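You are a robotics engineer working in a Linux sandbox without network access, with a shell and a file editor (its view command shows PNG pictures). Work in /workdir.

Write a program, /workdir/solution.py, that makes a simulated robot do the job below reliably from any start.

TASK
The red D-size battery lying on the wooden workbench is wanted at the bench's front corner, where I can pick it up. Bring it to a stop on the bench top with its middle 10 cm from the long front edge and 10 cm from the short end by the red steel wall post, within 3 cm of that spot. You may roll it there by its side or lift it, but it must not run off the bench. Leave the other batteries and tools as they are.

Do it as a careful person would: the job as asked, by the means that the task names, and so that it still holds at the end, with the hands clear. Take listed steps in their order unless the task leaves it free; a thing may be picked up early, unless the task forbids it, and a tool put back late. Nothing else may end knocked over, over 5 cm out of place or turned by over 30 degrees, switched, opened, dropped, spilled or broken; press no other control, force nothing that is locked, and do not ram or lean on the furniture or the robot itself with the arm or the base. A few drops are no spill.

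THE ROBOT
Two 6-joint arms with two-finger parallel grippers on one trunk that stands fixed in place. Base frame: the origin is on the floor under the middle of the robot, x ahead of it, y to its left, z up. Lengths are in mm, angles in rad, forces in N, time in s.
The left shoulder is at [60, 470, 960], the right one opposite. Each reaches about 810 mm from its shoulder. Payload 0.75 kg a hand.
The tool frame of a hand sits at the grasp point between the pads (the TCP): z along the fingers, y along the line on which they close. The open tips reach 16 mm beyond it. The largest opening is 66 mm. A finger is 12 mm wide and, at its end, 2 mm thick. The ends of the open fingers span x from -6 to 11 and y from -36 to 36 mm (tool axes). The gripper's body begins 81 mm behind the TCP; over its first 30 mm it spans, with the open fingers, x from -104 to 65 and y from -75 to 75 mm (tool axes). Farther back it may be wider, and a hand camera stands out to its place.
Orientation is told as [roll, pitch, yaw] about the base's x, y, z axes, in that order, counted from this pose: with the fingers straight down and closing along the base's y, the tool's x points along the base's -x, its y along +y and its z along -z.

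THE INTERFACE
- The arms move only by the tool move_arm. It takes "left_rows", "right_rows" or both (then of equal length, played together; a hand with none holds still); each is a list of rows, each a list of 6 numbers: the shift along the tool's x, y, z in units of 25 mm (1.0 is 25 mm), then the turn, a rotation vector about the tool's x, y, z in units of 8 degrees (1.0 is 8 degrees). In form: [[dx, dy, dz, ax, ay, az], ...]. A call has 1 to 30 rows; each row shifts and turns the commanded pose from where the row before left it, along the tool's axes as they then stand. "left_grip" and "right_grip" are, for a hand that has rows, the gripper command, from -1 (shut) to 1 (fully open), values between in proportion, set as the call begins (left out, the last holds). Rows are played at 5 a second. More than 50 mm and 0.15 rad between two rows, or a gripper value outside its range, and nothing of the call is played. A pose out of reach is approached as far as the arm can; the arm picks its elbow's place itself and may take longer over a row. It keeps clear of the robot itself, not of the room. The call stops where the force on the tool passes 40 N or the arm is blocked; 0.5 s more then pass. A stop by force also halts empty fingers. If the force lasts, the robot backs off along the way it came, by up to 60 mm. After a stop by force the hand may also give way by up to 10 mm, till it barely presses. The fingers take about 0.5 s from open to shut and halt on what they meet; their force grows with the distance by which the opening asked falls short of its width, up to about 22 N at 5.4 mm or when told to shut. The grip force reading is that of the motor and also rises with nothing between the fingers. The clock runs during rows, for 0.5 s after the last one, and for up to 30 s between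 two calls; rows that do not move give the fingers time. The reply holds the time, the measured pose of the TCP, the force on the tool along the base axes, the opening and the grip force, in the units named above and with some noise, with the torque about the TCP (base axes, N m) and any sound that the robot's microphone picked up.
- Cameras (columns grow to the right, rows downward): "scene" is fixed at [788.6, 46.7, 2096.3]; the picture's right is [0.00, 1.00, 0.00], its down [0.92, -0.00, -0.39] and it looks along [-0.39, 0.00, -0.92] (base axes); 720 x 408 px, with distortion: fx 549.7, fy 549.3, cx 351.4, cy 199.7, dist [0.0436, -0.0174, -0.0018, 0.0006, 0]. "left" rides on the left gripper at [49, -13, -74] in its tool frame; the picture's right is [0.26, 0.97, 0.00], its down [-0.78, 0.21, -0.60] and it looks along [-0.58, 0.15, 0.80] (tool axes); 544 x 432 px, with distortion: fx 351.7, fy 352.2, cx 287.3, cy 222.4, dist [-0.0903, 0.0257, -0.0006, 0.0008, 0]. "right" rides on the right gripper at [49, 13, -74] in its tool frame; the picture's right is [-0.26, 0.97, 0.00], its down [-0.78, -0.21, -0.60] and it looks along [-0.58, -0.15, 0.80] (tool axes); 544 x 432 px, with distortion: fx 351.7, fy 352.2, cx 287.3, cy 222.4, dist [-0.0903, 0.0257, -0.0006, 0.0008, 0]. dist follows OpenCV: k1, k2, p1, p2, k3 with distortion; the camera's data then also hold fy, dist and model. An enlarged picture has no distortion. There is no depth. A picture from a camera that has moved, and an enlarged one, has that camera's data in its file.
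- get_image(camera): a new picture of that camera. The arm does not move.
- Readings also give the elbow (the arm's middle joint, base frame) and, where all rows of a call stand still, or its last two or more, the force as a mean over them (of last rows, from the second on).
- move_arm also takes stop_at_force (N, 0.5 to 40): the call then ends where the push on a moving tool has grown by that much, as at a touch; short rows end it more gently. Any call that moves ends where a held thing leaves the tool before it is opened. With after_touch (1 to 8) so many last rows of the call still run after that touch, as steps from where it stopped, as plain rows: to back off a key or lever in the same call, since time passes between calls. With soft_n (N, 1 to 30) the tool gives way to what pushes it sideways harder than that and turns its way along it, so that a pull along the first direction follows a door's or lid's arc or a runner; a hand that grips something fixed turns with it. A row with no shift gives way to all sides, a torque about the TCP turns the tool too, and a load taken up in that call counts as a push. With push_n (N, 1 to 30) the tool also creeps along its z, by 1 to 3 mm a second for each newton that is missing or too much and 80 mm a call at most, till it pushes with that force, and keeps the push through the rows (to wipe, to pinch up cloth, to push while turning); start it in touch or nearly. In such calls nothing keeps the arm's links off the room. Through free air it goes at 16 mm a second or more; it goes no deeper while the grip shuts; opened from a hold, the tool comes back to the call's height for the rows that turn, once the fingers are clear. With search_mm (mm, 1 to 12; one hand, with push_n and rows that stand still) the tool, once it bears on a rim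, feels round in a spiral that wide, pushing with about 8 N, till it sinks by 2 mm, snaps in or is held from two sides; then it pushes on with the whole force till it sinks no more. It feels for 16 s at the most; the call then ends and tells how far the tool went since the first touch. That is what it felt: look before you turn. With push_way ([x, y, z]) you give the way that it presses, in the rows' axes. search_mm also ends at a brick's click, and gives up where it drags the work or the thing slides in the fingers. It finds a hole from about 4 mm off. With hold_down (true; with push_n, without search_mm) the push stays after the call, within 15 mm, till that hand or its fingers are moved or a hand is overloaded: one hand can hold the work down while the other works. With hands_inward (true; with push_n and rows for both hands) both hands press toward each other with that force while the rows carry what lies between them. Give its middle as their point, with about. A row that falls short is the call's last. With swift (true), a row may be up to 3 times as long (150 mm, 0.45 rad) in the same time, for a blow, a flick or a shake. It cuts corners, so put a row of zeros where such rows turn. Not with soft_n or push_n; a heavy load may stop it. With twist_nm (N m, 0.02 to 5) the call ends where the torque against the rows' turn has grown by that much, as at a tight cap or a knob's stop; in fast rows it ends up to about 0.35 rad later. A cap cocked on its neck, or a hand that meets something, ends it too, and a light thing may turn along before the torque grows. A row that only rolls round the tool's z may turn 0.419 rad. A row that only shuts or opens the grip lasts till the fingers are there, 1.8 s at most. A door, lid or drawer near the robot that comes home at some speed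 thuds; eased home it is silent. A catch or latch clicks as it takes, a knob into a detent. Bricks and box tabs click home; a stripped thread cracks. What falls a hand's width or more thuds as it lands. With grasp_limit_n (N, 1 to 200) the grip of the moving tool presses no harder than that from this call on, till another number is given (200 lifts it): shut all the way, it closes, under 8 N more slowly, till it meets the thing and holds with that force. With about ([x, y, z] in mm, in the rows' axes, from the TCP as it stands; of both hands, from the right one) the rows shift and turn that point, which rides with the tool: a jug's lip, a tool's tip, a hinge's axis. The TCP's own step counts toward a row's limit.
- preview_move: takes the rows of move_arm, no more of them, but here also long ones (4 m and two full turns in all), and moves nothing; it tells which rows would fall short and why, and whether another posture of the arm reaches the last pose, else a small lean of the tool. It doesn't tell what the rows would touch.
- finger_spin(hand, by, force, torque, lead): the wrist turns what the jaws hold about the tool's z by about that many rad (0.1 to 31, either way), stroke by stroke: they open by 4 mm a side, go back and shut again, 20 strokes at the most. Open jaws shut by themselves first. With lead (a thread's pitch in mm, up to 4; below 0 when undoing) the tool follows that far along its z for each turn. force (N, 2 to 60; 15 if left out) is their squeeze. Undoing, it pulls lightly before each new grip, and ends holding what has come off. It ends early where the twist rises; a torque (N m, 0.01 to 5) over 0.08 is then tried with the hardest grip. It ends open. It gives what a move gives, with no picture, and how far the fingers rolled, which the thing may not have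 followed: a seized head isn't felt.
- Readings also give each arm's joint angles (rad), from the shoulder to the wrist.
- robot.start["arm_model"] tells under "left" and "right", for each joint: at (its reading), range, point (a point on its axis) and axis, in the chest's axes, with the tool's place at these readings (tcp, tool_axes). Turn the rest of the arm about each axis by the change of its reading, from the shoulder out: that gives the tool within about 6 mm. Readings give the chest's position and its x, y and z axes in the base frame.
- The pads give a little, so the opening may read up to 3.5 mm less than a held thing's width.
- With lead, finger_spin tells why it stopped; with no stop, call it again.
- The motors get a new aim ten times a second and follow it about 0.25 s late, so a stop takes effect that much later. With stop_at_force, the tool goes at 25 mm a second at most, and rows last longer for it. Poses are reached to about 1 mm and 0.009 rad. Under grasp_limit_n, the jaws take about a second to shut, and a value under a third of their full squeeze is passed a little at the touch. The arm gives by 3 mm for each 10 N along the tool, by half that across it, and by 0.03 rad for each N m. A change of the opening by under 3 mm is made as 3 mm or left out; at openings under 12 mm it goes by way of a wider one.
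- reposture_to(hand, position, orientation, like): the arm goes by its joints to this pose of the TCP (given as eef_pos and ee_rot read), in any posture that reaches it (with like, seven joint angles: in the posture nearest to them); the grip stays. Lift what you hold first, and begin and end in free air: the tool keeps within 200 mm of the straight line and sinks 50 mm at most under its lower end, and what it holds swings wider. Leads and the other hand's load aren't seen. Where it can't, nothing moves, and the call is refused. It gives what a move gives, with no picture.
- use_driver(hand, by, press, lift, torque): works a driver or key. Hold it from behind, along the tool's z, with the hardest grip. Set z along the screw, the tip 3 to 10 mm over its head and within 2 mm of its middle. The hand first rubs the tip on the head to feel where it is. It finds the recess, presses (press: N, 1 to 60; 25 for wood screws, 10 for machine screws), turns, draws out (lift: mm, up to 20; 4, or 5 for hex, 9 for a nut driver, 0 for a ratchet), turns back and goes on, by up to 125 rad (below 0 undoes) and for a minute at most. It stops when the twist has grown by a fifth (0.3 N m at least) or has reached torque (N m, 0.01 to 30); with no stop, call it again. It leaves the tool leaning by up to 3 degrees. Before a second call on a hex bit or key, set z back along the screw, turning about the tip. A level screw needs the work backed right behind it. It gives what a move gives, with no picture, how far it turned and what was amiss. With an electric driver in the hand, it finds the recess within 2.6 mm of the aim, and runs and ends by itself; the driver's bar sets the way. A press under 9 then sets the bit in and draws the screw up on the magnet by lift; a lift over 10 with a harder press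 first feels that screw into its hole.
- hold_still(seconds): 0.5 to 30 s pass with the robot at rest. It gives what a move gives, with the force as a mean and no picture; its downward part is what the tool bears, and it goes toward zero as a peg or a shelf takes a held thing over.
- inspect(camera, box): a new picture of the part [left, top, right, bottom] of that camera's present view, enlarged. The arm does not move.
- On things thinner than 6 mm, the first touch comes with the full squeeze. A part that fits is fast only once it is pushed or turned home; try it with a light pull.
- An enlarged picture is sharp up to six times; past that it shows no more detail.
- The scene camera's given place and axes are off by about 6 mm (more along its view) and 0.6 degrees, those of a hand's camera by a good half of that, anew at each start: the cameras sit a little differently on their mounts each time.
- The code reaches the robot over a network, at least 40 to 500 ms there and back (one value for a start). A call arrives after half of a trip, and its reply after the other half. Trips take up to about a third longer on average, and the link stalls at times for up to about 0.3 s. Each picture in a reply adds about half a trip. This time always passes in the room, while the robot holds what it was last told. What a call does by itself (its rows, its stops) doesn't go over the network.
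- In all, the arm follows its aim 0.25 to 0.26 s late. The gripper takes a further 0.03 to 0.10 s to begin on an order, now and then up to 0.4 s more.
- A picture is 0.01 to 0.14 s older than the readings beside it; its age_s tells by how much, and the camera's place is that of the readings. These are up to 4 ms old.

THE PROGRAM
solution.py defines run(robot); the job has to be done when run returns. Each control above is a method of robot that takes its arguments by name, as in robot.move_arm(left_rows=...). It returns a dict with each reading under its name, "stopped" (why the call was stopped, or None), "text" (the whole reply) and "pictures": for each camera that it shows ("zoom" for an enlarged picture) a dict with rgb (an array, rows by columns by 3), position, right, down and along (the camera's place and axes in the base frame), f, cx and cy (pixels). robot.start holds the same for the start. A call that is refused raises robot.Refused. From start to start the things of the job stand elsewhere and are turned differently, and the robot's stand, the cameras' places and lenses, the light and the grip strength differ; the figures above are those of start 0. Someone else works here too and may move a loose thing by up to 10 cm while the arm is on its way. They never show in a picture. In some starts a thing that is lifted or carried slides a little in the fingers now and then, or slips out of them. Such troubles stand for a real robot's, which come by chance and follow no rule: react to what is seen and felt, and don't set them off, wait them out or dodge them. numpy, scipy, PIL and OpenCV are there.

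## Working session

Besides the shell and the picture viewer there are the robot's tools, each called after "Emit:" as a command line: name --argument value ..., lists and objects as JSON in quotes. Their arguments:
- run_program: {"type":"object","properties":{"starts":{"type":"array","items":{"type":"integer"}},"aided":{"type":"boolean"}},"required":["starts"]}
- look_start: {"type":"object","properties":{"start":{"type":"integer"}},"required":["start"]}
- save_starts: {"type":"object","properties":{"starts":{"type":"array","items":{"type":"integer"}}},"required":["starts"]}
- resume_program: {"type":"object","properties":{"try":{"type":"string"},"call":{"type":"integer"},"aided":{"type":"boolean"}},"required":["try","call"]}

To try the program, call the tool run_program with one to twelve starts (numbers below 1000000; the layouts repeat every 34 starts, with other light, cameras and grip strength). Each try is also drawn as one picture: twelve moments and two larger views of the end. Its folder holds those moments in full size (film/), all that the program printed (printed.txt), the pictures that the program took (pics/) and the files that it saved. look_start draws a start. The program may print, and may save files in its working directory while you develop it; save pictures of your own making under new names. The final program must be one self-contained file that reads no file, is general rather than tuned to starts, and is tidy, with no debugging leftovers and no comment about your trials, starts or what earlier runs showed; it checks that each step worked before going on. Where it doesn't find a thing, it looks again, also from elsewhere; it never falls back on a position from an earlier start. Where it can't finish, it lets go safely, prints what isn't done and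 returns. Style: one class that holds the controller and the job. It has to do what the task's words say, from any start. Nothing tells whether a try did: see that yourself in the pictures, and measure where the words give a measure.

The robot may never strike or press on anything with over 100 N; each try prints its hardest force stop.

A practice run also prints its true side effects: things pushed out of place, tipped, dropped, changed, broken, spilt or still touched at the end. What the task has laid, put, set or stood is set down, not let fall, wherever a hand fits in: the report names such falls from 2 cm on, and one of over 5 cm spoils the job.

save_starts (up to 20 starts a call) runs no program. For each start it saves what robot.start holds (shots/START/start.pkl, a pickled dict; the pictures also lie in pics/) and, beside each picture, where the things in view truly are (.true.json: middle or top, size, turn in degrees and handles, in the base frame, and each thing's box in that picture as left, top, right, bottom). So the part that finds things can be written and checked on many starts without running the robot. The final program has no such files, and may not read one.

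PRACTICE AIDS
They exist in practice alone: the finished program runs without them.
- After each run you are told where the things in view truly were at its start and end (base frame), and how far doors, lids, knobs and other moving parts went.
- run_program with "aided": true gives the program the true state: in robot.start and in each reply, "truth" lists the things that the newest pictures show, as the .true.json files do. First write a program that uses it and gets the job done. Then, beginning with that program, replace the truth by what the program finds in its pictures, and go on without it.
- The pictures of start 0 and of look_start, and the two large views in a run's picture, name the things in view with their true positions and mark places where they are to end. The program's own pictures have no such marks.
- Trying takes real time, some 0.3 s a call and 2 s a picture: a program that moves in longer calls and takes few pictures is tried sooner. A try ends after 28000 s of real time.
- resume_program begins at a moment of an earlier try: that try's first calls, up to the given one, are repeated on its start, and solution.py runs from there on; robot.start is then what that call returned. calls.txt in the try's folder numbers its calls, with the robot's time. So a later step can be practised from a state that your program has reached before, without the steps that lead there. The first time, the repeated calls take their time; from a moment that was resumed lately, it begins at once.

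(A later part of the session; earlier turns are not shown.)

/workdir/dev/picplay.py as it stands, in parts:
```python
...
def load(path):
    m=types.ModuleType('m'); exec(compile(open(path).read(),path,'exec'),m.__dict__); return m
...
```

```bash
cd /workdir && sed -n 480,940p solution.py
```

```text
        scale = (centre - view.eye) @ view.axes[2] / view.f
        distance = min(np.linalg.norm(centre - arm.shoulder) for arm in self.arms)
        if scale < 0.05 or distance > SEARCH_RANGE or self._on_bench(centre)[:2].min() < -20:
            return None
        lettering = cv2.getStructuringElement(cv2.MORPH_ELLIPSE, (2 * int(3 / scale) + 1,) * 2)
        mask = ndimage.binary_fill_holes(cv2.morphologyEx(patch.astype(np.uint8), cv2.MORPH_CLOSE, lettering))
        if not 250 < mask.sum() * scale ** 2 < 2600:
            return None
        return Record(centre=centre, mask=mask.astype(np.uint8), scale=scale)

    def _battery_in(self, view, height_doubt, worst_fit):
        """The red patch, if any, that has the outline of the sleeve and a white band beside it."""
        fits = [fit for blob in self._red_blobs(view) for fit in self._fit_sleeve(view, blob, height_doubt)]
        fits = [fit for fit in fits if fit.misfit < worst_fit and fit.banded]
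        return max(fits, key=lambda fit: np.log(fit.whiteness + 1) - fit.misfit, default=None)

    def _fit_sleeve(self, view, blob, height_doubt):
        """Fit the sleeve's outline to a red patch, starting from several directions."""
        outside, inside = (np.maximum(cv2.distanceTransform(mask, cv2.DIST_L2, 5) - 0.5, 0)
                           for mask in (1 - blob.mask, blob.mask))
        distance = (outside - inside) * blob.scale
        sleeve_red = np.median(view.rgb[blob.mask > 0, 0])

        def residuals(values):
            rims = self._rims(view, values[:3], values[3], SLEEVE).reshape(2, -1, 3)
            sides = np.linspace(rims[0, [0, -1]], rims[1, [0, -1]], 11)[1:-1]
            pixels = self._project(view, np.r_[rims[:, 3:-3].reshape(-1, 3), sides.reshape(-1, 3)])
            gaps = ndimage.map_coordinates(distance, pixels.T[::-1], order=1, mode="nearest")
            return np.r_[gaps, (values[2] - blob.centre[2]) / height_doubt]

        for yaw in np.arange(0, 360, 45) * DEG:
            start = blob.centre - np.mean(SLEEVE) * self._turn("Z", yaw)[:, 0]
            fit = least_squares(lambda step: residuals(np.r_[start, yaw] + step), np.zeros(4),
                                loss="soft_l1", f_scale=0.7, x_scale=[5, 5, 5, 0.2], max_nfev=30)
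            centre, heading = start + fit.x[:3], yaw + fit.x[3]
            band = self._sample(view, self._rims(view, centre, heading, WHITE_BAND, share=0.8)[None])[0][0]
            red, green, blue = np.median(band, axis=0)
            yield Record(centre=centre, yaw=heading, misfit=np.abs(fit.fun).mean(),
                         banded=blue > 0.65 * red and green > 0.6 * sleeve_red,
                         whiteness=blue + np.percentile(band[:, 2], 10))

    @staticmethod
    def _rims(view, centre, yaw, stations, radius=RADIUS, share=1.0):
        """Points on the battery's side that faces the camera, at stations along its axis."""
        axis = np.array([np.cos(yaw), np.sin(yaw), 0.0])
        toward = view.eye - centre
        toward = toward - axis * (toward @ axis)
        distance = np.linalg.norm(toward)
        angles = np.linspace(-share, share, 15)[:, None] * np.arccos(min(radius / distance, 1.0))
        arc = (np.cos(angles) * toward + np.sin(angles) * np.cross(axis, toward)) * radius / distance
        return centre + np.concatenate([arc + station * axis for station in stations])

    def _hide(self, view, battery):
        """Take the battery out of a view, so that it is not mapped as an obstacle."""
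        pad = 3.0 if view.arm else 7.0
        ends = (-HALF_LENGTH - pad, HALF_LENGTH + pad)
        front = self._rims(view, battery.centre, battery.yaw, ends, RADIUS + pad)
        self._blank(view, self._project(view, np.r_[front, 2 * battery.centre - front]))

    # ---------------------------------------------------------------- pictures

    def _view(self, picture, arm=None):
        """A picture without distortion, with its camera's place and the part that can be used."""
        f, middle = picture["f"], np.array([picture["cx"], picture["cy"]])
        ideal = np.array([[f, 0, middle[0]], [0, f, middle[1]], [0, 0, 1]])
        lens = ideal.copy()
        lens[1, 1] = picture.get("fy", f)
        rgb = np.asarray(picture["rgb"], np.float32)
        distortion = np.array(picture.get("dist", [0] * 5), float)
        rgb = cv2.undistort(np.dstack([rgb, np.ones_like(rgb[..., 0])]), lens, distortion, None, ideal)
        eye = np.array(picture["position"]) + (0 if arm else self.scene_shift)
        axes = np.array([picture[name] for name in ("right", "down", "along")])
        return Record(rgb=rgb[..., :3].copy(), clear=(rgb[..., 3] > 0.99).astype(np.uint8),
                      f=f, middle=middle, eye=eye, axes=axes, arm=arm)

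    def _scene_view(self):
        for arm in self.arms:
            self._tuck(arm)
        return self._view(self.robot.get_image(camera="scene")["pictures"]["scene"])

    def _hand_view(self, arm):
        view = self._view(self.robot.get_image(camera=arm.name)["pictures"][arm.name], arm)
        position, axes = self._read_pose(arm)
        for side in (-1, 1):
            finger = position + self._finger(self._gap(arm), side, pad=5.0) @ axes.T
            self._blank(view, self._project(view, finger))
        view.joints = self._joints(arm) - arm.zero
        view.in_tool = ((view.eye - position) @ axes, view.axes @ axes)
        self._place_camera(view)
        return view

    def _place_camera(self, view):
        """Put a hand's camera where the calibration says that it was."""
        arm, (eye, axes) = view.arm, view.in_tool
        position, tool = self._forward(arm, view.joints + arm.zero)
        view.eye = position + tool @ (eye + arm.mount[:3])
        view.axes = axes @ (tool @ Rotation.from_rotvec(arm.mount[3:]).as_matrix()).T

    @staticmethod
    def _blank(view, pixels):
        cv2.fillConvexPoly(view.clear, cv2.convexHull(np.round(pixels).astype(np.int32)), 0)

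    @staticmethod
    def _project(view, points):
        local = (points - view.eye) @ view.axes.T
        return np.clip(view.middle + view.f * local[..., :2] / np.maximum(local[..., 2:], 1.0), -3e4, 3e4)

    @staticmethod
    def _on_level(view, pixels, level):
        rays = (pixels - view.middle) / view.f @ view.axes[:2] + view.axes[2]
        return view.eye + rays * (level - view.eye[2]) / rays[..., 2:]

    def _sample(self, view, cells):
        pixels = self._project(view, cells).astype(np.float32)
        return (cv2.remap(view.rgb, pixels, None, cv2.INTER_LINEAR),
                cv2.remap(view.clear, pixels, None, cv2.INTER_NEAREST) > 0)

    def _tint(self, view, cells):
        """Warmth and redness of the cells, both free of brightness, and which cells are seen."""
        rgb, seen = self._sample(view, cells)
        red, green, blue = np.moveaxis(np.log(cv2.GaussianBlur(rgb, (0, 0), 0.8) + 4), 2, 0)
        return np.dstack([1.5 * green - blue - 0.5 * red, red - green]), seen

    def _learn_wood(self, camera, views):
        ticks = np.arange(30.0, 260.0, 4.0)
        samples = [self._tint(view, self._from_bench(ticks[:, None], ticks[None, :])) for view in views]
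        self.wood[camera] = np.median(np.concatenate([tint[seen] for tint, seen in samples]), axis=0)

    def _wood_votes(self, view, cells):
        """Up to 1 where a cell has the colour of the bench, down to -1 where not, 0 where unseen."""
        tint, seen = self._tint(view, cells)
        warmth, redness = np.moveaxis(tint - self.wood[view.arm.name if view.arm else "scene"], 2, 0)
        margin = np.minimum.reduce([warmth + 0.09, 0.22 - warmth, 0.16 - np.abs(redness)])
        return np.clip(margin / 0.04, -1, 1) * seen

    # ---------------------------------------------------------------- planning

    def _map_room(self):
        """Return a function that tells how far points are from the clutter and the post."""
        step = 1.5
        ticks = np.arange(0.0, 600.0, step)
        cells = self._from_bench(ticks[:, None], ticks[None, :])
        taken = self._wood_votes(self.scene, cells) < 0
        if self.close_views:
            votes = np.array([self._wood_votes(view, cells) for view in self.close_views[-3:]])
            taken = np.where(votes.any(axis=0), votes.max(axis=0) <= 0, taken)
        taken[:16] = taken[:, :16] = False
        taken = cv2.morphologyEx(taken.astype(np.uint8), cv2.MORPH_OPEN, np.ones((7, 7)))
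        outside, inside = (cv2.distanceTransform(mask, cv2.DIST_L2, 5) for mask in (1 - taken, taken))
        distance = np.minimum(outside - inside, 200) * step

        def room(points):
            local = self._on_bench(points)
            index = np.clip(np.round(local[..., :2] / step), 0, len(ticks) - 1).astype(int)
            clutter = np.maximum(distance[index[..., 0], index[..., 1]], local[..., 2] - CLUTTER_HEIGHT)
            return np.minimum(clutter, self._post_room(points))
        return room

    def _post_room(self, points):
        local = self._on_bench(points)
        return np.maximum(local[..., 0] - POST_ZONE[0], POST_ZONE[1] - local[..., 1])

    def _plan(self, battery):
        """Choose the hand, the grip, the place to set the battery down and the way there."""
        room = self._map_room()
        options = []
        for arm, pitch in product(self.arms, GRIP_PITCHES):
            grips = self._grips(arm, battery, self._turn("Y", -pitch * DEG) @ FINGERS_DOWN, room)
            if not grips:
                continue
            plan = min(grips, key=lambda option: option.cost)
            plan.place, cost = self._placing(plan, battery, room)
            plan.kind = (arm.name, pitch)
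            plan.cost += (cost + 0.25 * pitch + (0 if arm.calibrated else 12)
                          + 12 * max(0, self.attempts[plan.kind] - 1))
            if plan.place is not None:
                options.append(plan)
        if not options:
            raise RuntimeError("neither hand can reach it")
        plan = min(options, key=lambda option: option.cost)
        plan.route = self._route(plan, battery, room)
        return plan

    def _grips(self, arm, battery, tilt, room):
        """All grips on the battery's sides at one tilt of the hand that the arm can make."""
        axis = self._turn("Z", battery.yaw)[:, 0]
        grips = []
        for end, skew, slide, gap in product((0, 180), GRIP_SKEWS, GRIP_SLIDES, GRIP_GAPS):
            if gap < 2 * RADIUS / np.cos(skew * DEG) + 20 * np.tan(abs(skew) * DEG) + 9:
                continue
            axes = self._turn("Z", battery.yaw + (end + skew) * DEG) @ tilt
            hand = self._hand(gap) @ axes.T
            level = self.bench.origin[2] + max(RADIUS, TIP_HEIGHT - hand[:, 2].min())
            grip = (np.r_[battery.centre[:2], level] + slide * axis, axes)
            near = self._backed(grip)
            strain = self._strain(arm, near, grip)
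            if strain == np.inf:
                continue
            sweep = np.linspace(grip[0], near[0], 4)[:, None] + hand
            cost = (6 * max(0.0, 9 - room(sweep).min()) + 1.2 * abs(skew) + 0.6 * abs(slide)
                    + 0.3 * (MAX_GAP - gap) + 1.2 * strain + 4 * abs(self._inverse(arm, grip)[5])
                    - 5 * self._is_near(arm, near))
            grips.append(Record(arm=arm, grip=grip, gap=gap, cost=cost))
        return grips

    def _placing(self, plan, battery, room):
        """The pose that lays the battery on the spot, or as near it as this grip reaches."""
        offset, hand = plan.grip[0] - battery.centre, self._hand(max(plan.gap, RELEASE_GAPS[-1]))
        spots = sorted(product((0, -8, -25, -45), (0, 8, 35, 70)), key=np.linalg.norm)
        best = (None, np.inf)
        for shortfall in spots:
            miss = np.linalg.norm(shortfall)
            base_cost = miss if miss < CLOSE_ENOUGH - 4 else 40 + 0.2 * miss
            middle = self._from_bench(*(SPOT + shortfall))
            if base_cost >= best[1] or miss > max(0.0, self._miss(battery) - CLOSE_ENOUGH / 2):
                break
            for angle in np.arange(-120, 121, 15):
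                turn = self._turn("Z", angle * DEG)
                place = (np.r_[(middle + turn @ offset)[:2], plan.grip[0][2]], turn @ plan.grip[1])
                cost = base_cost + 0.05 * abs(angle)
                if cost < best[1]:
                    cost += 1.2 * self._strain(plan.arm, self._backed(place), place)
                    cost += 6 * max(0.0, 12 - room(place[0] + hand @ place[1].T).min())
                    best = min(best, (place, cost), key=lambda option: option[1])
        return best

    def _route(self, plan, battery, room):
        """The low way with most room: straight or round the clutter, and only else over it."""
        (start, start_axes), (end, end_axes) = plan.grip, plan.place
        axis = self._turn("Z", battery.yaw)
        outline = np.array(list(product((-HALF_LENGTH, 0, HALF_LENGTH), (-RADIUS, RADIUS), (-RADIUS,))))
        load = np.r_[self._hand(2 * RADIUS), (battery.centre + outline @ axis.T - start) @ start_axes]
        vias = [(start + end) / 2] + [start + reach * self._turn("Z", angle)[:, 0]
                                      for reach in (50, 110) for angle in np.arange(0, 360, 30) * DEG]
        halfway = self._line(plan.grip, plan.place, 2)[0][1]
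        routes = []
        for lift, via, axes in product((CARRY_HEIGHT, CLUTTER_HEIGHT + 6), vias, (halfway, start_axes)):
            route = [(position + lift * UP, turn) for position, turn in (plan.grip, (via, axes), plan.place)]
            poses = self._line(route[0], route[1], 8) + self._line(route[1], route[2], 12)
            points = np.array([position + load @ turn.T for position, turn in poses])
            edge = self._on_bench(np.array([position for position, _ in poses]))[:, :2].min(axis=1)
            cost = (np.maximum(0, 14 - room(points).min(axis=1)).sum() + np.maximum(0, 45 - edge).sum()
                    + sum(min(30, 0.1 * self._strain(plan.arm, pose)) for pose in poses[::2])
                    + 0.1 * (np.linalg.norm(via - start) + np.linalg.norm(end - via)) + 3 * lift)
            routes.append((cost, route))
        return min(routes, key=lambda option: option[0])[1]

    def _view_pose(self, arm, place, height, spin, tilt=0, roll=0):
        """A pose that points the hand at a place on the bench, leaning out as far as it must."""
        place = np.r_[place[:2], self.bench.origin[2]]
        outward = self._turn("Z", np.arctan2(*(place - arm.shoulder)[1::-1]))
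        for effort in range(0, 220, 5):
            lean, short = min(effort, 30), 2 * max(effort - 30, 0)
            axes = outward @ self._turn("YXZ", -(tilt + lean) * DEG, roll * DEG, spin * DEG) @ FINGERS_DOWN
            position = place + axes[:, 2] * height / axes[2, 2] - short * outward[:, 0]
            intrusion = 15 - self._post_room(position + self._hand(MAX_GAP) @ axes.T).min()
            pose = (position - max(0.0, intrusion) * self.bench.axes[:, 1], axes)
            if self._strain(arm, pose) < 3:
                return pose
        raise RuntimeError(f"the {arm.name} hand cannot look at the bench")

    @staticmethod
    def _backed(pose, height=NEAR_HEIGHT):
        """The pose drawn back along the fingers till it is so much higher."""
        position, axes = pose
        return position + axes[:, 2] * height / axes[2, 2], axes

    @staticmethod
    def _finger(gap, side, pad=0.0):
        share = np.linspace(0, 1, 8)[:, None]
        tip = np.array([[x, y, 16 + pad] for x in (-6 - pad, 11 + pad) for y in (-pad, 3 + pad)])
        root = np.array([[x, y, -60] for x in (-16 - pad, 24 + pad) for y in (-pad, 30 + pad)])
        points = (tip + share[..., None] * (root - tip)).reshape(-1, 3)
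        return (points + [0, gap / 2, 0]) * [1, side, 1]

    def _hand(self, gap):
        """Points on the fingers, the front of the gripper's body, the camera and the wrist, in tool axes."""
        body = product(np.linspace(-104, 65, 7), np.linspace(-75, 75, 7), [-81])
        camera = product((38, 68), (-35, 0, 35), [-66])
        wrist = product((-35, 0, 35), (-35, 0, 35), (-170, -230))
        return np.r_[self._finger(gap, -1), self._finger(gap, 1), list(body), list(camera), list(wrist)]

    # ---------------------------------------------------------------- the arms

    def _describe_arm(self, name):
        model = self.state["arm_model"][name]
        chain = np.array([model["point"][1], model["point"][3], model["point"][5], model["tcp"]])
        shoulder = chain[0] + self.state["chest position"]
        return Record(name=name, shoulder=shoulder, told_shoulder=shoulder,
                      links=np.linalg.norm(np.diff(chain, axis=0), axis=1),
                      zero=np.zeros(6), mount=np.zeros(6), slack=np.zeros(6), calibrated=False, tucked=False)

    @staticmethod
    def _turn(order, *angles):
        return Rotation.from_euler(order, angles if len(angles) > 1 else angles[0]).as_matrix()

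    def _forward(self, arm, joints):
        upper = self._turn("ZY", joints[0], joints[1])
        fore = self._turn("ZY", joints[0], joints[1] + joints[2])
        axes = fore @ self._turn("ZYZ", *joints[3:])
        return arm.shoulder + arm.links @ [upper[:, 2], fore[:, 2], axes[:, 2]], axes

    def _inverse(self, arm, pose):
        upper, fore, tool = arm.links
        wrist = pose[0] - tool * pose[1][:, 2] - arm.shoulder
        span = min(np.linalg.norm(wrist), 0.997 * (upper + fore))
        heading = np.arctan2(wrist[1], wrist[0])
        shoulder = (np.arctan2(np.hypot(*wrist[:2]), wrist[2])
                    - np.arccos((upper ** 2 + span ** 2 - fore ** 2) / (2 * upper * span)))
        elbow = np.arccos((span ** 2 - upper ** 2 - fore ** 2) / (2 * upper * fore))
        in_forearm = self._turn("ZY", heading, shoulder + elbow).T @ pose[1]
        return np.r_[heading, shoulder, elbow, Rotation.from_matrix(in_forearm).as_euler("ZYZ")]

    def _strain(self, arm, *poses):
        """Degrees by which the elbow is straighter than is easy; infinite out of reach."""
        strain = 0.0
        for pose in poses:
            span = np.linalg.norm(pose[0] - arm.links[2] * pose[1][:, 2] - arm.shoulder)
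            if not 150 < span < np.cos(LEAST_BEND / 2) * arm.links[:2].sum():
                return np.inf
            joints = self._inverse(arm, pose) - arm.zero
            if np.any((joints < JOINT_LOW) | (joints > JOINT_HIGH)):
                return np.inf
            strain = max(strain, (EASY_BEND - joints[2]) / DEG)
        return strain

    def _read_pose(self, arm):
        """The pose as the robot tells it, without the calibration."""
        axes = self._turn("xyz", *self.state[f"{arm.name}_ee_rot"]) @ FINGERS_DOWN
        return np.array(self.state[f"{arm.name}_eef_pos"], float), axes

    def _joints(self, arm):
        position, axes = self._read_pose(arm)
        return self._inverse(arm, (position + arm.shoulder - arm.told_shoulder, axes)) + arm.zero

    def _pose(self, arm):
        return self._forward(arm, self._joints(arm))

    @staticmethod
    def _apart(one, other):
        return np.linalg.norm(other[0] - one[0]), Rotation.from_matrix(one[1].T @ other[1]).magnitude()

    def _is_near(self, arm, pose, distance=12.0, angle=7 * DEG):
        shift, turn = self._apart(self._pose(arm), pose)
        return shift < distance and turn < angle

    @staticmethod
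    def _line(start, end, steps):
        turn = Rotation.from_matrix(start[1].T @ end[1]).as_rotvec()
        return [(start[0] + share * (end[0] - start[0]),
                 start[1] @ Rotation.from_rotvec(share * turn).as_matrix())
                for share in np.arange(1, steps + 1) / steps]

    def _gap(self, arm):
        return self.state[f"{arm.name}_finger_gap"]

    def _holding(self, arm):
        return HOLDING_GAPS[0] < self._gap(arm) < HOLDING_GAPS[1]

    def _set_gap(self, arm, gap):
        if abs(self._gap(arm) - gap) > 1.5:
            order = {f"{arm.name}_rows": [[0.0] * 6] * 2, f"{arm.name}_grip": float(2 * gap / MAX_GAP - 1)}
            self.state = self.robot.move_arm(**order)

    def _wait(self, seconds):
        self.state = self.robot.hold_still(seconds=seconds)

    def _tuck(self, arm, heading=None):
        """Draw the hand in toward its shoulder, high above the bench; there it can swing freely."""
        if heading is None:
            if arm.tucked:
                return
            heading = self._joints(arm)[0]
        turn = self._turn("Z", heading)
        self._swing(arm, (arm.shoulder + turn @ [TUCK_RADIUS, 0, TUCK_HEIGHT], turn @ FINGERS_DOWN))
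        arm.tucked = True

    def _travel(self, arm, pose, trim=True):
        """Go through free air to a pose over the bench, with the other arm out of the way."""
        for other in self.arms:
            if other is not arm:
                self._tuck(other)
        if arm.tucked:
            self._tuck(arm, self._inverse(arm, pose)[0])
            arm.tucked = False
        self._swing(arm, pose)
        if trim and not self._is_near(arm, pose, 8, 3 * DEG):
            self._glide(arm, pose, 6)

    def _swing(self, arm, pose):
        """Move by the joints, in a slight arch so that the hand comes to the pose from above."""
        def arch():
            start, end = self._joints(arm), self._inverse(arm, pose)
            shift, _ = self._apart(self._pose(arm), pose)
            steps = int(max(shift / 14, np.abs(end - start).sum() / 0.09)) + 2
            time = np.arange(1, steps + 1) / steps
            share = 0.7 * time + 0.3 * np.sin(time * np.pi / 2) ** 2
            path = start + share[:, None] * (end - start)
            path[:, 1] -= min(0.05, 0.004 * (steps - 2)) * np.sin(np.pi * share)
            return path

        if not self._drive(arm, arch):
            raise RuntimeError(f"the {arm.name} arm met something on its way")

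    def _glide(self, arm, pose, step, trim=False):
        """Move in a straight line, then trim the pose if asked; False if the move was stopped."""
        def line():
            shift, turn = self._apart(self._pose(arm), pose)
            steps = int(max(shift / step, turn / 0.06)) + 1
            return [self._inverse(arm, waypoint) for waypoint in self._line(self._pose(arm), pose, steps)]

        for _ in range(4 if trim else 1):
            if not self._drive(arm, line):
                return False
            error = self._pose(arm)[0] - pose[0]
            if np.hypot(*error[:2]) < 2.5 and -4.5 < error[2] < 2.5:
                break
        return True

    def _drive(self, arm, make_path):
        """Follow a path; go on after a force stop only if a nearly straight arm was still moving."""
        for _ in range(12):
            elbow = self._joints(arm)[2]
            if self._follow(arm, make_path()):
                return True
            bend = self._joints(arm)[2]
            by_friction = bend < EASY_BEND + 4 * DEG and abs(bend - elbow) > 1.5 * DEG
            if not (by_friction and "limit" in self.state["stopped"]):
                break
        return False

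    def _follow(self, arm, path):
        """Lead the joints along a path, each aimed ahead by its dead band; False if stopped."""
        for first in range(0, len(path), 29):
            joints = self._joints(arm)
            position, axes = self._forward(arm, joints - arm.zero + arm.slack)
            rows = []
            for target in path[first:first + 29]:
                play = JOINT_PLAY + PLAY_PER_REACH * np.hypot(*(position - arm.shoulder)[:2])
                arm.slack = np.clip(arm.slack + TAKE_UP * (target - joints), -play, play)
                joints = target
                aim, aim_axes = self._forward(arm, joints - arm.zero + arm.slack)
                turn = Rotation.from_matrix(axes.T @ aim_axes).as_rotvec()
                rows.append(np.r_[(aim - position) @ axes / 25, turn / (8 * DEG)].tolist())
                position, axes = aim, aim_axes
            self.state = self.robot.move_arm(**{f"{arm.name}_rows": rows + [[0.0] * 6]})
            if self.state["stopped"]:
                arm.slack = np.zeros(6)
                return False
        return True


def run(robot):
    BatteryJob(robot).run()
```

```bash
cd /workdir && ls src dev && cat src/dev.sh && cat src/devtail.py 2>/dev/null | head -120
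```

```text
dev:
a.png
b.png
camerr.py
corner0.py
corners.pkl
det0.pkl
det1.pkl
det_main.pkl
det_main_v4.pkl
det_var_dil.pkl
f_left.png
f_right.png
fing.py
fing2.py
geo.py
goals.pkl
hands.png
he0.py
he1.py
he2.py
he_007_start2.png
he_007_start29.png
he_007_start30.png
m_007_start2.png
m_007_start29.png
m_007_start30.png
masks.png
mount_007_start2.pkl
mount_007_start29.pkl
mount_007_start30.pkl
ov.py
ov2.py
picplay.py
post.png
post.py
post2.py
rect.png
rectc.png
replay.py
s14.png
s3.py
s31.png
s33.png
score.py
sheet.py
sheet0.png
sheet18.png
sheet2.py
sheet27.png
sheet9.png
slack.pkl
sleeve.py
t_bat.py
t_cal.py
t_cal2.py
t_cal3.py
t_cmd.py
t_cmd2.py
t_corner.py
t_det.py
t_force.py
t_h.py
t_h2.py
t_mask.py
t_plan.py
t_plan0.py
t_post3.py
t_post4.py
t_slack.py
t_slack2.py
t_slack3.py
t_trim.py
t_tuck.py
t_tuck2.py
v_007_start2.png
v_007_start29.png
v_007_start30.png
var_dil.py

src:
dev.sh
main.py
main_v1.py
main_v2.py
main_v3.py
main_v4.py
main_v5.py
spy.py
stress.sh
cd /workdir/src && python - <<'P'
m=open('main.py').read(); spy=open('spy.py').read()
spy=spy.replace("import pickle, time, traceback","import pickle, time, traceback\n_out=open('trace.txt','w')\ndef print(*a):\n    _out.write(' '.join(map(str,a))+'\\n'); _out.flush()\n    if str(a[0])[:4] in ('Done','Not ','Trac','The '): __import__('builtins').print(*a)")
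open('/workdir/solution.py','w').write(m+spy)
P
```

```bash
cd /workdir && cat src/spy.py && sh src/dev.sh && md5sum solution.py
```

```text
# ======== development wrapper ========
import pickle, time, traceback
np.set_printoptions(suppress=True, linewidth=220, precision=1)
class Spy:
    def __init__(s, robot): s.r=robot; s.start=robot.start; s.Refused=robot.Refused; s.log=[('start',{},robot.start)]
    def __getattr__(s, n):
        def f(**kw):
            r=getattr(s.r,n)(**kw); s.log.append((n,kw,r))
            if r.get('stopped') or 'out of reach' in r['text']: print('   !!',len(s.log)-1,r.get('stopped'),'REACH' if 'out of reach' in r['text'] else '')
            return r
        return f
def trace(job):
    J=job; rb=job.robot
    def truth():
        for n,k,r in rb.log[::-1]:
            for t in r.get('truth',[]):
                if t['name']=='d-size battery' and t['centre'][2]<948: return np.array(t['centre']),t['yaw']
            if 'truth' in r and r.get('pictures'): break
    def bat(b): return None if b is None else f"{b.centre} uv {J._on_bench(b.centre)} yaw {np.degrees(b.yaw)%360:.0f} fit {b.misfit:.2f} white {b.whiteness:.0f} truth {truth()}"
    def wrap(name,show):
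        f=getattr(J,name)
        def g(*a,**k):
            t=time.process_time(); r=f(*a,**k); m=show(r,*a,**k)
            if m is not False: print(f"[{len(rb.log)-1:3d} {J.state['t']:5.0f}s cpu{time.process_time()-t:4.1f}] {name}",m)
            return r
        setattr(J,name,g)
    ang=lambda: round(float(np.degrees(np.arctan2(*J.bench.axes[1::-1,0]))),2)
    wrap('_find_bench',lambda r:f"{J.bench.origin} {ang()} {J.wood}")
    wrap('_measure_corner',lambda r:f"{J.bench.origin} {ang()} goal {J._from_bench(*SPOT)}")
    wrap('_fit_hand',lambda r,arm,v:f"{arm.name} {r} zero {np.degrees(arm.zero)} mount {arm.mount[:3]} {np.degrees(arm.mount[3:])} shoulder {arm.shoulder-arm.told_shoulder} level {J.bench.origin[2]:.1f}")
    wrap('_match_grain',lambda r,v,st,se:False if se>6 else f"{sum(len(m.here) for m in r)} across {sum(len(m.here) for m in r if m.one.arm is not m.other.arm)}")
    wrap('_battery_in',lambda r,v,*a:f"{v.arm.name if v.arm else 'scene'} {bat(r)}")
    wrap('_plan',lambda r,b:f"{r.arm.name} cost {r.cost:.0f} gap {r.gap} tilt {np.degrees(np.arccos(min(1,-r.grip[1][2,2]))):.0f} roll {np.degrees(np.arcsin(r.grip[1][2,1])):.0f} skew {(np.degrees(np.arctan2(-r.grip[1][0,1],r.grip[1][1,1])-b.yaw)+90)%180-90:.0f} grip {r.grip[0]} q {np.degrees(J._inverse(r.arm,r.grip))} place {J._on_bench(r.place[0])} via {J._on_bench(r.route[1][0])}")
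    wrap('_glide',lambda r,arm,pose,*a,**k:f"{r} to h={J._on_bench(pose[0])[2]:.0f} err {J._pose(arm)[0]-pose[0]} {np.degrees(J._apart(J._pose(arm),pose)[1]):.1f} gap {J._gap(arm)}")
    wrap('_align_scene',lambda r,d:f'{d} -> {J.scene_shift}')
    wrap('_still_there',lambda r,*a:r)
    wrap('_set_gap',lambda r,arm,g:f"{g:.0f} -> {J._gap(arm)}")
def run(robot):
    spy=Spy(robot); job=BatteryJob(spy); trace(job)
    try: job.run()
    except Exception: print(traceback.format_exc()[:0]+'Trace '+traceback.format_exc()[-260:])
    finally: pickle.dump(spy.log,open('log.pkl','wb'))
fac15e2093a573b7e43d7465d30e9313  solution.py
```

Emit:
run_program --starts '[232]' --aided true

```text
start 232: the program ran to its end; ended at 168 s after 77 calls; force stops 0; side effects: none; picture: runs/036_start232/film.png
truly, at the start (base frame, mm): d-size battery middle [481.0, -11.0, 946.0], turned 24.0 degrees; battery tester minus contact middle [572.0, -39.0, 957.0], slid to -0.0 (shut 0.0, open 8.0); battery tester middle [614.0, -50.0, 948.0], turned -45.0 degrees; battery tester test button middle [672.0, -66.0, 967.0], slid to -0.0 (shut 0.0, open 4.0); d-size battery middle [668.0, 144.0, 950.0], turned -45.0 degrees
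truly, at the end (base frame, mm): d-size battery middle [409.0, -120.0, 946.0], turned 25.0 degrees; main bench top top [1167.0, -460.0, 930.0], turned -135.0 degrees
truly, parts that move: battery tester minus contact slides from 0 (shut) to 8 (open) mm: -0 at the start, -0 to -0 on the way, -0 at the end; battery tester test button slides from 0 (shut) to 4 (open) mm: -0 at the start, -0 to -0 on the way, -0 at the end; left nail slides from 0 (shut) to 26 (open) mm: 0 at the start, 0 to 0 on the way, 0 at the end
Done: the battery rests 2 mm from the spot; the hands are clear.
```

```bash
cd /workdir && cp src/main.py solution.py && cut -c1-220 runs/036_start232/trace.txt && paste runs/035_start232/calls.txt runs/036_start232/calls.txt && python3 - <<'P'
import pickle
log=pickle.load(open('runs/036_start232/log.pkl','rb'))
import numpy as np
for i,(n,k,r) in enumerate(log):
    if n=='move_arm':
        rows=k.get('right_rows') or k.get('left_rows')
        print(i,round(r['t'],1),'R' if 'right_rows' in k else 'L',len(rows),k.get('right_grip'),r['right_eef_pos'],r['right_force'],round(np.degrees(r['right_joint angles'][3])))
P
```

```text
[  4    12s cpu 0.2] _battery_in scene [476.6 -20.7 952.7] uv [ 80.9 231.7  32.7] yaw 23 fit 0.11 white 384 truth (array([481., -11., 946.]), 24.0)
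[  4    12s cpu 0.5] _find_bench [ 258.5 -128.1  936.2] -45.0 {'scene': array([0.2, 0.1], dtype=float32)}
[ 28    74s cpu 0.8] _match_grain 989 across 0
[ 28    74s cpu 2.2] _fit_hand right True zero [ 0.  -0.   0.   0.   0.9  0.3] mount [-1.1  4.4  2.8] [-0.  -0.4  0. ] shoulder [0. 0. 0.] level 931.1
[ 28    74s cpu 2.9] _measure_corner [ 262.7 -121.8  931.1] -45.0 goal [ 404.2 -121.8  931.1]
[ 28    74s cpu 0.4] _plan right cost 10 gap 66.0 tilt 30 roll 0 skew 0 grip [476.6 -20.7 954.4] q [ 51.6  47.5  50.  -16.4  56.6  34. ] place [100.  100.   23.4] via [ 89.9 161.4  41.4]
[ 31    86s cpu 0.2] _battery_in right [478.2 -11.  948. ] uv [ 74.  230.7  16.9] yaw 25 fit 0.26 white 286 truth (array([481., -11., 946.]), 24.0)
[ 31    86s cpu 0.0] _align_scene [ 1.5  9.7 -4.7] -> [1.5 9.7 0. ]
[ 31    86s cpu 0.5] _plan right cost 10 gap 66.0 tilt 30 roll 0 skew 0 grip [478.2 -11.  954.4] q [ 51.9  49.4  46.7 -15.6  57.7  32.4] place [100.  100.   23.4] via [ 87.  165.3  41.4]
[ 33    91s cpu 0.2] _battery_in right [477.4 -11.3 948.6] uv [ 73.7 229.9  17.6] yaw 24 fit 0.25 white 328 truth (array([481., -11., 946.]), 24.0)
[ 33    91s cpu 0.4] _plan right cost 5 gap 66.0 tilt 30 roll 0 skew 0 grip [477.4 -11.3 954.4] q [ 52.1  49.4  46.6 -16.3  58.1  33.9] place [100.  100.   23.4] via [ 86.8 165.   41.4]
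[ 33    91s cpu 0.0] _set_gap 66 -> 66.1
[ 34    94s cpu 0.0] _glide True to h=61 err [-1.2 -0.4 -1.2] 0.3 gap 66.1
[ 35    94s cpu 0.0] _still_there True
[ 36    96s cpu 0.0] _glide True to h=33 err [ 0.7  1.3 -2. ] 0.4 gap 66.1
[ 37    98s cpu 0.0] _glide True to h=23 err [ 1.2 -0.2  0.9] 0.3 gap 66.1
[ 38   100s cpu 0.0] _set_gap 0 -> 32.2
[ 40   103s cpu 0.0] _glide True to h=41 err [-0.1  1.3  0.5] 0.2 gap 32.2
[ 41   105s cpu 0.0] _glide True to h=41 err [-1.   0.4  0.9] 0.4 gap 31.8
   !! 42 stopped in row 4 (right hand): the held thing left the tool; the commanded pose is now the measured one 
[ 42   107s cpu 0.0] _glide False to h=41 err [25.1 36.6  9. ] 1.3 gap 0.0
[ 43   110s cpu 0.0] _glide True to h=100 err [ 0.6 -1.5 -3.4] 0.6 gap 0.0
[ 44   112s cpu 0.0] _set_gap 66 -> 66.1
[ 45   112s cpu 0.2] _battery_in right [441.2 -77.3 948.2] uv [ 94.8 157.7  17.1] yaw 25 fit 0.19 white 372 truth (array([445., -77., 946.]), 25.0)
[ 45   112s cpu 0.5] _plan right cost 4 gap 66.0 tilt 10 roll 0 skew 0 grip [441.2 -77.3 952.7] q [47.2 45.  50.1 -3.9 75.7 22.9] place [100.  100.   21.7] via [ 97.4 128.8  39.7]
[ 47   119s cpu 0.5] _battery_in right [441.9 -76.7 948. ] uv [ 94.8 158.5  16.9] yaw 25 fit 0.18 white 365 truth (array([445., -77., 946.]), 25.0)
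[ 47   119s cpu 0.5] _plan right cost -1 gap 66.0 tilt 10 roll 0 skew 0 grip [441.9 -76.7 952.7] q [47.2 45.2 49.7 -3.9 75.8 22.8] place [100.  100.   21.7] via [ 97.4 129.3  39.7]
[ 47   119s cpu 0.0] _set_gap 66 -> 66.1
[ 48   121s cpu 0.0] _glide True to h=60 err [ 0.5 -0.9  1.1] 0.3 gap 66.1
[ 49   121s cpu 0.0] _still_there True
[ 50   124s cpu 0.0] _glide True to h=32 err [-0.1  1.5 -0.7] 0.4 gap 66.1
[ 51   125s cpu 0.0] _glide True to h=22 err [-0.6 -0.  -1.7] 0.3 gap 66.1
[ 52   127s cpu 0.0] _set_gap 0 -> 31.1
[ 53   128s cpu 0.0] _glide True to h=40 err [ 0.4 -0.4  0.7] 0.4 gap 31.1
[ 54   130s cpu 0.0] _glide True to h=40 err [-1.4 -0.5 -3. ] 0.4 gap 31.1
[ 55   132s cpu 0.0] _glide True to h=40 err [1.4 0.5 1.5] 0.4 gap 31.1
[ 56   133s cpu 0.0] _glide True to h=37 err [0.1 0.5 2. ] 0.3 gap 31.1
[ 57   135s cpu 0.0] _glide True to h=35 err [ 0.6 -0.1 -0.2] 0.2 gap 31.1
[ 58   136s cpu 0.0] _glide True to h=31 err [-0.1 -0.3  0.5] 0.2 gap 31.1
[ 59   138s cpu 0.0] _glide True to h=27 err [-0.1 -0.3  0.2] 0.2 gap 31.1
[ 60   139s cpu 0.0] _glide True to h=24 err [-0.6 -0.   0. ] 0.2 gap 31.1
[ 61   141s cpu 0.0] _glide True to h=20 err [-0.5  0.2  0.7] 0.2 gap 31.1
[ 62   142s cpu 0.0] _glide True to h=16 err [0.  0.4 2.9] 0.1 gap 31.1
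[ 63   144s cpu 0.0] _set_gap 34 -> 34.3
[ 64   146s cpu 0.0] _set_gap 38 -> 37.4
[ 65   148s cpu 0.0] _set_gap 41 -> 41.3
[ 66   149s cpu 0.0] _set_gap 44 -> 44.4
[ 67   151s cpu 0.0] _set_gap 48 -> 48.3
[ 68   152s cpu 0.0] _set_gap 52 -> 52.1
[ 69   154s cpu 0.0] _set_gap 66 -> 66.1
[ 71   158s cpu 0.0] _glide True to h=70 err [-0.2 -1.7 -4.2] 0.6 gap 66.1
[ 71   158s cpu 0.0] _set_gap 66 -> 66.1
[ 72   158s cpu 0.2] _battery_in right [ 405.9 -120.3  948. ] uv [100.2 102.3  16.9] yaw 25 fit 0.20 white 388 truth (array([ 409., -120.,  946.]), 25.0)
[ 74   161s cpu 0.2] _battery_in right [ 405.9 -120.3  948. ] uv [100.1 102.3  16.9] yaw 25 fit 0.20 white 401 truth (array([ 409., -120.,  946.]), 25.0)
[ 77   167s cpu 0.1] _battery_in scene [ 406.5 -118.7  947.6] uv [ 99.5 103.8  16.5] yaw 24 fit 0.23 white 413 truth (array([ 409., -120.,  946.]), 25.0)
Done: the battery rests 2 mm from the spot; the hands are clear.
1 6.7 s move_arm	1 6.7 s move_arm
2 11.6 s move_arm	2 11.6 s move_arm
3 11.8 s get_image	3 11.8 s get_image
4 12.4 s inspect	4 12.4 s inspect
5 14.3 s move_arm	5 14.2 s move_arm
6 21.3 s move_arm	6 21.0 s move_arm
7 25.2 s move_arm	7 25.0 s move_arm
8 25.4 s get_image	8 25.2 s get_image
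9 30.6 s move_arm	9 30.2 s move_arm
10 30.9 s get_image	10 30.4 s get_image
11 37.7 s move_arm	11 37.3 s move_arm
12 39.0 s move_arm	12 38.6 s move_arm
13 39.2 s get_image	13 38.9 s get_image
14 46.1 s move_arm	14 45.7 s move_arm
15 47.2 s move_arm	15 47.0 s move_arm
16 47.4 s get_image	16 47.3 s get_image
17 49.7 s move_arm	17 49.5 s move_arm
18 49.9 s get_image	18 49.8 s get_image
19 52.1 s move_arm	19 52.0 s move_arm
20 52.4 s get_image	20 52.2 s get_image
21 59.2 s move_arm	21 59.0 s move_arm
22 60.8 s move_arm	22 60.6 s move_arm
23 61.0 s get_image	23 60.8 s get_image
24 67.9 s move_arm	24 67.7 s move_arm
25 69.2 s move_arm	25 69.0 s move_arm
26 69.4 s get_image	26 69.2 s get_image
27 74.5 s move_arm	27 74.2 s move_arm
28 74.7 s get_image	28 74.4 s get_image
29 84.9 s move_arm	29 84.3 s move_arm
30 86.9 s move_arm	30 86.2 s move_arm
31 87.1 s get_image	31 86.5 s get_image
32 91.6 s move_arm	32 91.2 s move_arm
33 91.8 s get_image	33 91.4 s get_image
34 97.1 s move_arm	34 93.8 s move_arm
35 97.3 s get_image	35 94.0 s get_image
36 99.3 s move_arm	36 96.3 s move_arm
37 100.8 s move_arm	37 98.1 s move_arm
38 101.0 s get_image	38 99.9 s move_arm
39 103.5 s move_arm	39 101.5 s move_arm
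40 105.5 s move_arm	40 102.6 s move_arm
41 106.8 s move_arm	41 105.3 s move_arm
42 108.3 s move_arm	42 107.3 s move_arm
43 109.5 s move_arm	43 110.3 s move_arm
44 110.6 s move_arm	44 111.8 s move_arm
45 111.8 s move_arm	45 112.0 s get_image
46 115.5 s move_arm	46 118.6 s move_arm
47 116.8 s move_arm	47 118.8 s get_image
48 120.8 s move_arm	48 121.2 s move_arm
49 121.9 s move_arm	49 121.5 s get_image
50 123.4 s move_arm	50 123.5 s move_arm
51 125.2 s move_arm	51 125.3 s move_arm
52 126.7 s move_arm	52 126.6 s move_arm
53 128.2 s move_arm	53 128.1 s move_arm
54 129.8 s move_arm	54 129.8 s move_arm
55 131.3 s move_arm	55 131.6 s move_arm
56 133.3 s move_arm	56 133.1 s move_arm
57 134.4 s move_arm	57 134.6 s move_arm
58 136.0 s move_arm	58 136.2 s move_arm
59 137.5 s move_arm	59 137.7 s move_arm
60 138.7 s move_arm	60 139.2 s move_arm
61 140.8 s move_arm	61 140.8 s move_arm
62 142.0 s hold_still	62 142.3 s move_arm
63 145.4 s move_arm	63 143.9 s move_arm
64 146.7 s move_arm	64 145.5 s move_arm
65 146.9 s get_image	65 147.5 s move_arm
66 149.9 s hold_still	66 149.1 s move_arm
67 150.1 s get_image	67 150.6 s move_arm
68 157.6 s move_arm	68 152.2 s move_arm
69 161.3 s move_arm	69 153.9 s move_arm
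70 161.6 s get_image	70 155.1 s hold_still
71 162.0 s inspect	71 157.8 s move_arm
	72 158.1 s get_image
	73 160.6 s hold_still
	74 160.8 s get_image
	75 167.1 s move_arm
	76 167.3 s get_image
	77 167.7 s inspect
1 6.7 L 30 None [292.1, -200.5, 1114.7] [1.8, 2.2, 1.9] 79
2 11.6 R 21 None [196.3, -310.5, 1189.3] [8.1, 7.0, 9.4] 87
5 14.2 R 4 None [206.7, -322.2, 1191.3] [-6.6, -4.2, -11.9] 87
6 21.0 R 30 None [343.4, -186.3, 1131.9] [-10.5, -10.7, -8.9] 64
7 25.0 R 16 None [399.3, -127.8, 1048.4] [-14.9, -14.5, -7.5] 55
9 30.2 R 21 None [421.3, -150.2, 1052.2] [-14.4, -10.4, -6.7] 53
11 37.3 R 30 None [360.9, -139.2, 1040.1] [11.4, 14.3, 4.4] 90
12 38.6 R 3 None [358.8, -138.1, 1035.9] [10.0, 13.2, 4.0] 91
14 45.7 R 30 None [411.4, -175.1, 1053.1] [-15.6, -11.9, -9.0] 65
15 47.0 R 3 None [414.4, -178.3, 1051.7] [-15.5, -12.1, -8.5] 64
17 49.5 R 7 None [368.3, -132.0, 1075.8] [-13.3, -16.4, -10.6] 61
19 52.0 R 7 None [407.3, -85.4, 1050.6] [-13.8, -15.5, -6.9] 55
21 59.0 R 30 None [392.3, -164.4, 1044.8] [12.1, 10.1, 3.2] 89
22 60.6 R 4 None [389.5, -170.8, 1034.6] [15.1, 11.5, 3.7] 92
24 67.7 R 30 None [378.5, -109.1, 1053.4] [-7.9, -11.4, -4.9] 55
25 69.0 R 3 None [377.8, -106.7, 1051.0] [-12.3, -19.1, -9.4] 53
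27 74.2 R 21 None [401.9, -127.1, 1049.4] [4.6, 4.1, 7.1] 54
29 84.3 R 30 None [436.2, -68.5, 1056.1] [-0.6, 0.4, 5.5] 62
30 86.2 R 6 None [441.9, -56.7, 1048.9] [1.8, 1.5, 7.4] 63
32 91.2 R 16 None [453.5, -20.8, 1005.6] [-7.2, -9.7, 0.6] 61
34 93.8 R 4 None [457.4, -18.0, 992.3] [-12.5, -15.6, -2.5] 61
36 96.3 R 7 None [474.2, -9.8, 963.5] [-11.0, -13.9, -1.1] 58
37 98.1 R 5 None [479.9, -9.0, 956.4] [-1.4, 2.1, 4.6] 58
38 99.9 R 2 -1.0 [480.6, -9.1, 956.6] [-0.9, -2.2, 3.1] 58
39 101.5 R 4 None [477.6, -11.0, 967.9] [1.0, 0.8, -9.3] 55
40 102.6 R 2 None [478.7, -7.6, 974.0] [1.4, 1.0, -9.3] 55
41 105.3 R 10 None [441.1, -63.6, 974.4] [13.1, 17.4, -0.2] 80
42 107.3 R 10 None [430.5, -82.7, 982.6] [5.3, 7.2, 3.5] 87
43 110.3 R 11 None [403.5, -96.7, 1029.2] [0.7, 0.4, -9.0] 87
44 111.8 R 2 1.0 [403.4, -96.5, 1029.6] [2.9, 2.5, -5.9] 87
46 118.6 R 25 None [434.0, -77.4, 1001.8] [-16.4, -18.5, -8.8] 56
48 121.2 R 3 None [438.4, -78.2, 992.2] [0.8, 3.0, 6.3] 57
50 123.5 R 6 None [442.3, -73.7, 962.4] [0.9, 1.8, 6.1] 59
51 125.3 R 5 None [443.3, -74.5, 951.4] [4.0, 4.4, 6.4] 61
52 126.6 R 2 -1.0 [443.6, -74.6, 950.9] [2.7, 3.6, 5.8] 61
53 128.1 R 4 None [444.4, -74.9, 971.8] [11.6, 11.8, -1.3] 58
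54 129.8 R 5 None [423.7, -97.5, 968.1] [15.6, 19.6, 0.8] 70
55 131.6 R 5 None [407.6, -119.0, 972.6] [16.1, 16.0, 2.1] 79
56 133.1 R 4 None [407.7, -118.5, 970.6] [5.3, 7.1, 4.5] 79
57 134.6 R 4 None [408.2, -119.1, 966.4] [-1.1, -1.6, 2.4] 80
58 136.2 R 4 None [407.5, -119.3, 962.9] [2.3, 1.1, 5.5] 80
59 137.7 R 4 None [407.5, -119.3, 959.1] [2.2, 2.2, 4.8] 81
60 139.2 R 4 None [407.0, -119.0, 955.1] [-1.3, -2.3, 2.8] 81
61 140.8 R 4 None [407.1, -118.8, 951.8] [0.2, 1.5, 4.7] 81
62 142.3 R 4 None [407.6, -118.6, 950.7] [1.9, 1.9, 8.0] 81
63 143.9 R 2 0.030303030303030276 [407.7, -118.5, 950.7] [3.0, 4.0, 2.4] 81
64 145.5 R 2 0.13636363636363646 [407.8, -118.4, 950.8] [3.1, 5.2, 3.1] 81
65 147.5 R 2 0.24242424242424243 [407.9, -118.3, 950.8] [4.1, 6.3, 2.4] 81
66 149.1 R 2 0.3484848484848484 [408.0, -118.2, 950.8] [4.3, 6.1, 2.4] 81
67 150.6 R 2 0.4545454545454546 [408.1, -118.1, 950.8] [4.2, 6.4, 2.4] 81
68 152.2 R 2 0.5757575757575757 [408.2, -117.9, 951.0] [3.7, 4.8, 2.6] 81
69 153.9 R 2 1.0 [408.3, -117.7, 951.0] [4.8, 5.3, 2.9] 81
71 157.8 R 10 None [400.2, -123.7, 996.8] [0.1, -0.4, -7.8] 78
75 167.1 R 26 None [202.0, -317.2, 1190.1] [4.2, 6.7, 4.4] 88
```

```bash
cd /workdir && cat > solution.py <<'P'
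def run(robot):
    s=robot.start
    print('stopped:',s.get('stopped'))
    print({k:s.get(k) for k in ('t','right_eef_pos','right_ee_rot','right_force','right_finger_gap','right_joint angles')})
P
```

```text
(no output)
```

Emit:
resume_program --try "035_start232" --call 41

```text
start 232: the program ran to its end; ended at 107 s after 0 calls; force stops 0; side effects: cell red is still touched; picture: runs/037_start232/film.png
truly, at the start (base frame, mm): d-size battery middle [481.0, -11.0, 946.0], turned 24.0 degrees; battery tester minus contact middle [572.0, -39.0, 957.0], slid to -0.0 (shut 0.0, open 8.0); battery tester middle [614.0, -50.0, 948.0], turned -45.0 degrees; battery tester test button middle [672.0, -66.0, 967.0], slid to -0.0 (shut 0.0, open 4.0); d-size battery middle [668.0, 144.0, 950.0], turned -45.0 degrees
truly, at the end (base frame, mm): d-size battery middle [551.0, 67.0, 947.0], turned 49.0 degrees; battery tester minus contact middle [572.0, -39.0, 957.0], slid to -0.0 (shut 0.0, open 8.0); battery tester middle [614.0, -50.0, 948.0], turned -45.0 degrees; d-size battery middle [668.0, 144.0, 950.0], turned -45.0 degrees; battery tester test button middle [672.0, -66.0, 967.0], slid to -0.0 (shut 0.0, open 4.0); battery tray middle [718.0, 141.0, 937.0], turned -135.0 degrees; d-size battery middle [707.0, 183.0, 950.0], turned -45.0 degrees; d-size battery middle [760.0, 130.0, 950.0], turned -45.0 degrees; flat battery tub middle [830.0, 250.0, 955.0], turned -135.0 degrees; nailing block middle [884.0, -148.0, 962.0], turned -45.0 degrees
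truly, parts that move: battery tester minus contact slides from 0 (shut) to 8 (open) mm: -0 at the start, -0 to -0 on the way, -0 at the end; battery tester test button slides from 0 (shut) to 4 (open) mm: -0 at the start, -0 to -0 on the way, -0 at the end
stopped: None
{'t': 106.8, 'right_eef_pos': [543.4, 61.9, 954.9], 'right_ee_rot': [-0.01, -0.794, 0.881], 'right_force': [-18.4, -20.4, -0.1], 'right_finger_gap': 32.2, 'right_joint angles': [0.826, 0.932, 0.0, 0.625, 0.042, 0.792, -0.07]}
```

Emit:
resume_program --try "035_start232" --call 45

```text
start 232: the program ran to its end; ended at 112 s after 0 calls; force stops 1, the hardest at 40 N; side effects: cell red is still touched; picture: runs/038_start232/film.png
truly, at the start (base frame, mm): d-size battery middle [481.0, -11.0, 946.0], turned 24.0 degrees; battery tester minus contact middle [572.0, -39.0, 957.0], slid to -0.0 (shut 0.0, open 8.0); battery tester middle [614.0, -50.0, 948.0], turned -45.0 degrees; battery tester test button middle [672.0, -66.0, 967.0], slid to -0.0 (shut 0.0, open 4.0); d-size battery middle [668.0, 144.0, 950.0], turned -45.0 degrees
truly, at the end (base frame, mm): d-size battery middle [545.0, 61.0, 954.0], turned 48.0 degrees; battery tester minus contact middle [572.0, -39.0, 957.0], slid to -0.0 (shut 0.0, open 8.0); battery tester middle [614.0, -50.0, 948.0], turned -45.0 degrees; d-size battery middle [668.0, 144.0, 950.0], turned -45.0 degrees; battery tester test button middle [672.0, -66.0, 967.0], slid to -0.0 (shut 0.0, open 4.0); battery tray middle [718.0, 141.0, 937.0], turned -135.0 degrees; d-size battery middle [707.0, 183.0, 950.0], turned -45.0 degrees; d-size battery middle [760.0, 130.0, 950.0], turned -45.0 degrees; flat battery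 tub middle [830.0, 250.0, 955.0], turned -135.0 degrees; nailing block middle [884.0, -148.0, 962.0], turned -45.0 degrees
truly, parts that move: battery tester minus contact slides from 0 (shut) to 8 (open) mm: -0 at the start, -0 to -0 on the way, -0 at the end; battery tester test button slides from 0 (shut) to 4 (open) mm: -0 at the start, -0 to -0 on the way, -0 at the end
stopped: stopped in row 3 (right hand): the force on the tool passed its limit at 40 N (the readings are from after the stop); the commanded pose is now the measured one
{'t': 111.8, 'right_eef_pos': [537.4, 55.4, 962.3], 'right_ee_rot': [-0.005, -0.784, 0.866], 'right_force': [-21.8, -24.5, -6.3], 'right_finger_gap': 32.2, 'right_joint angles': [0.827, 0.88, 0.0, 0.696, 0.031, 0.784, -0.051]}
```

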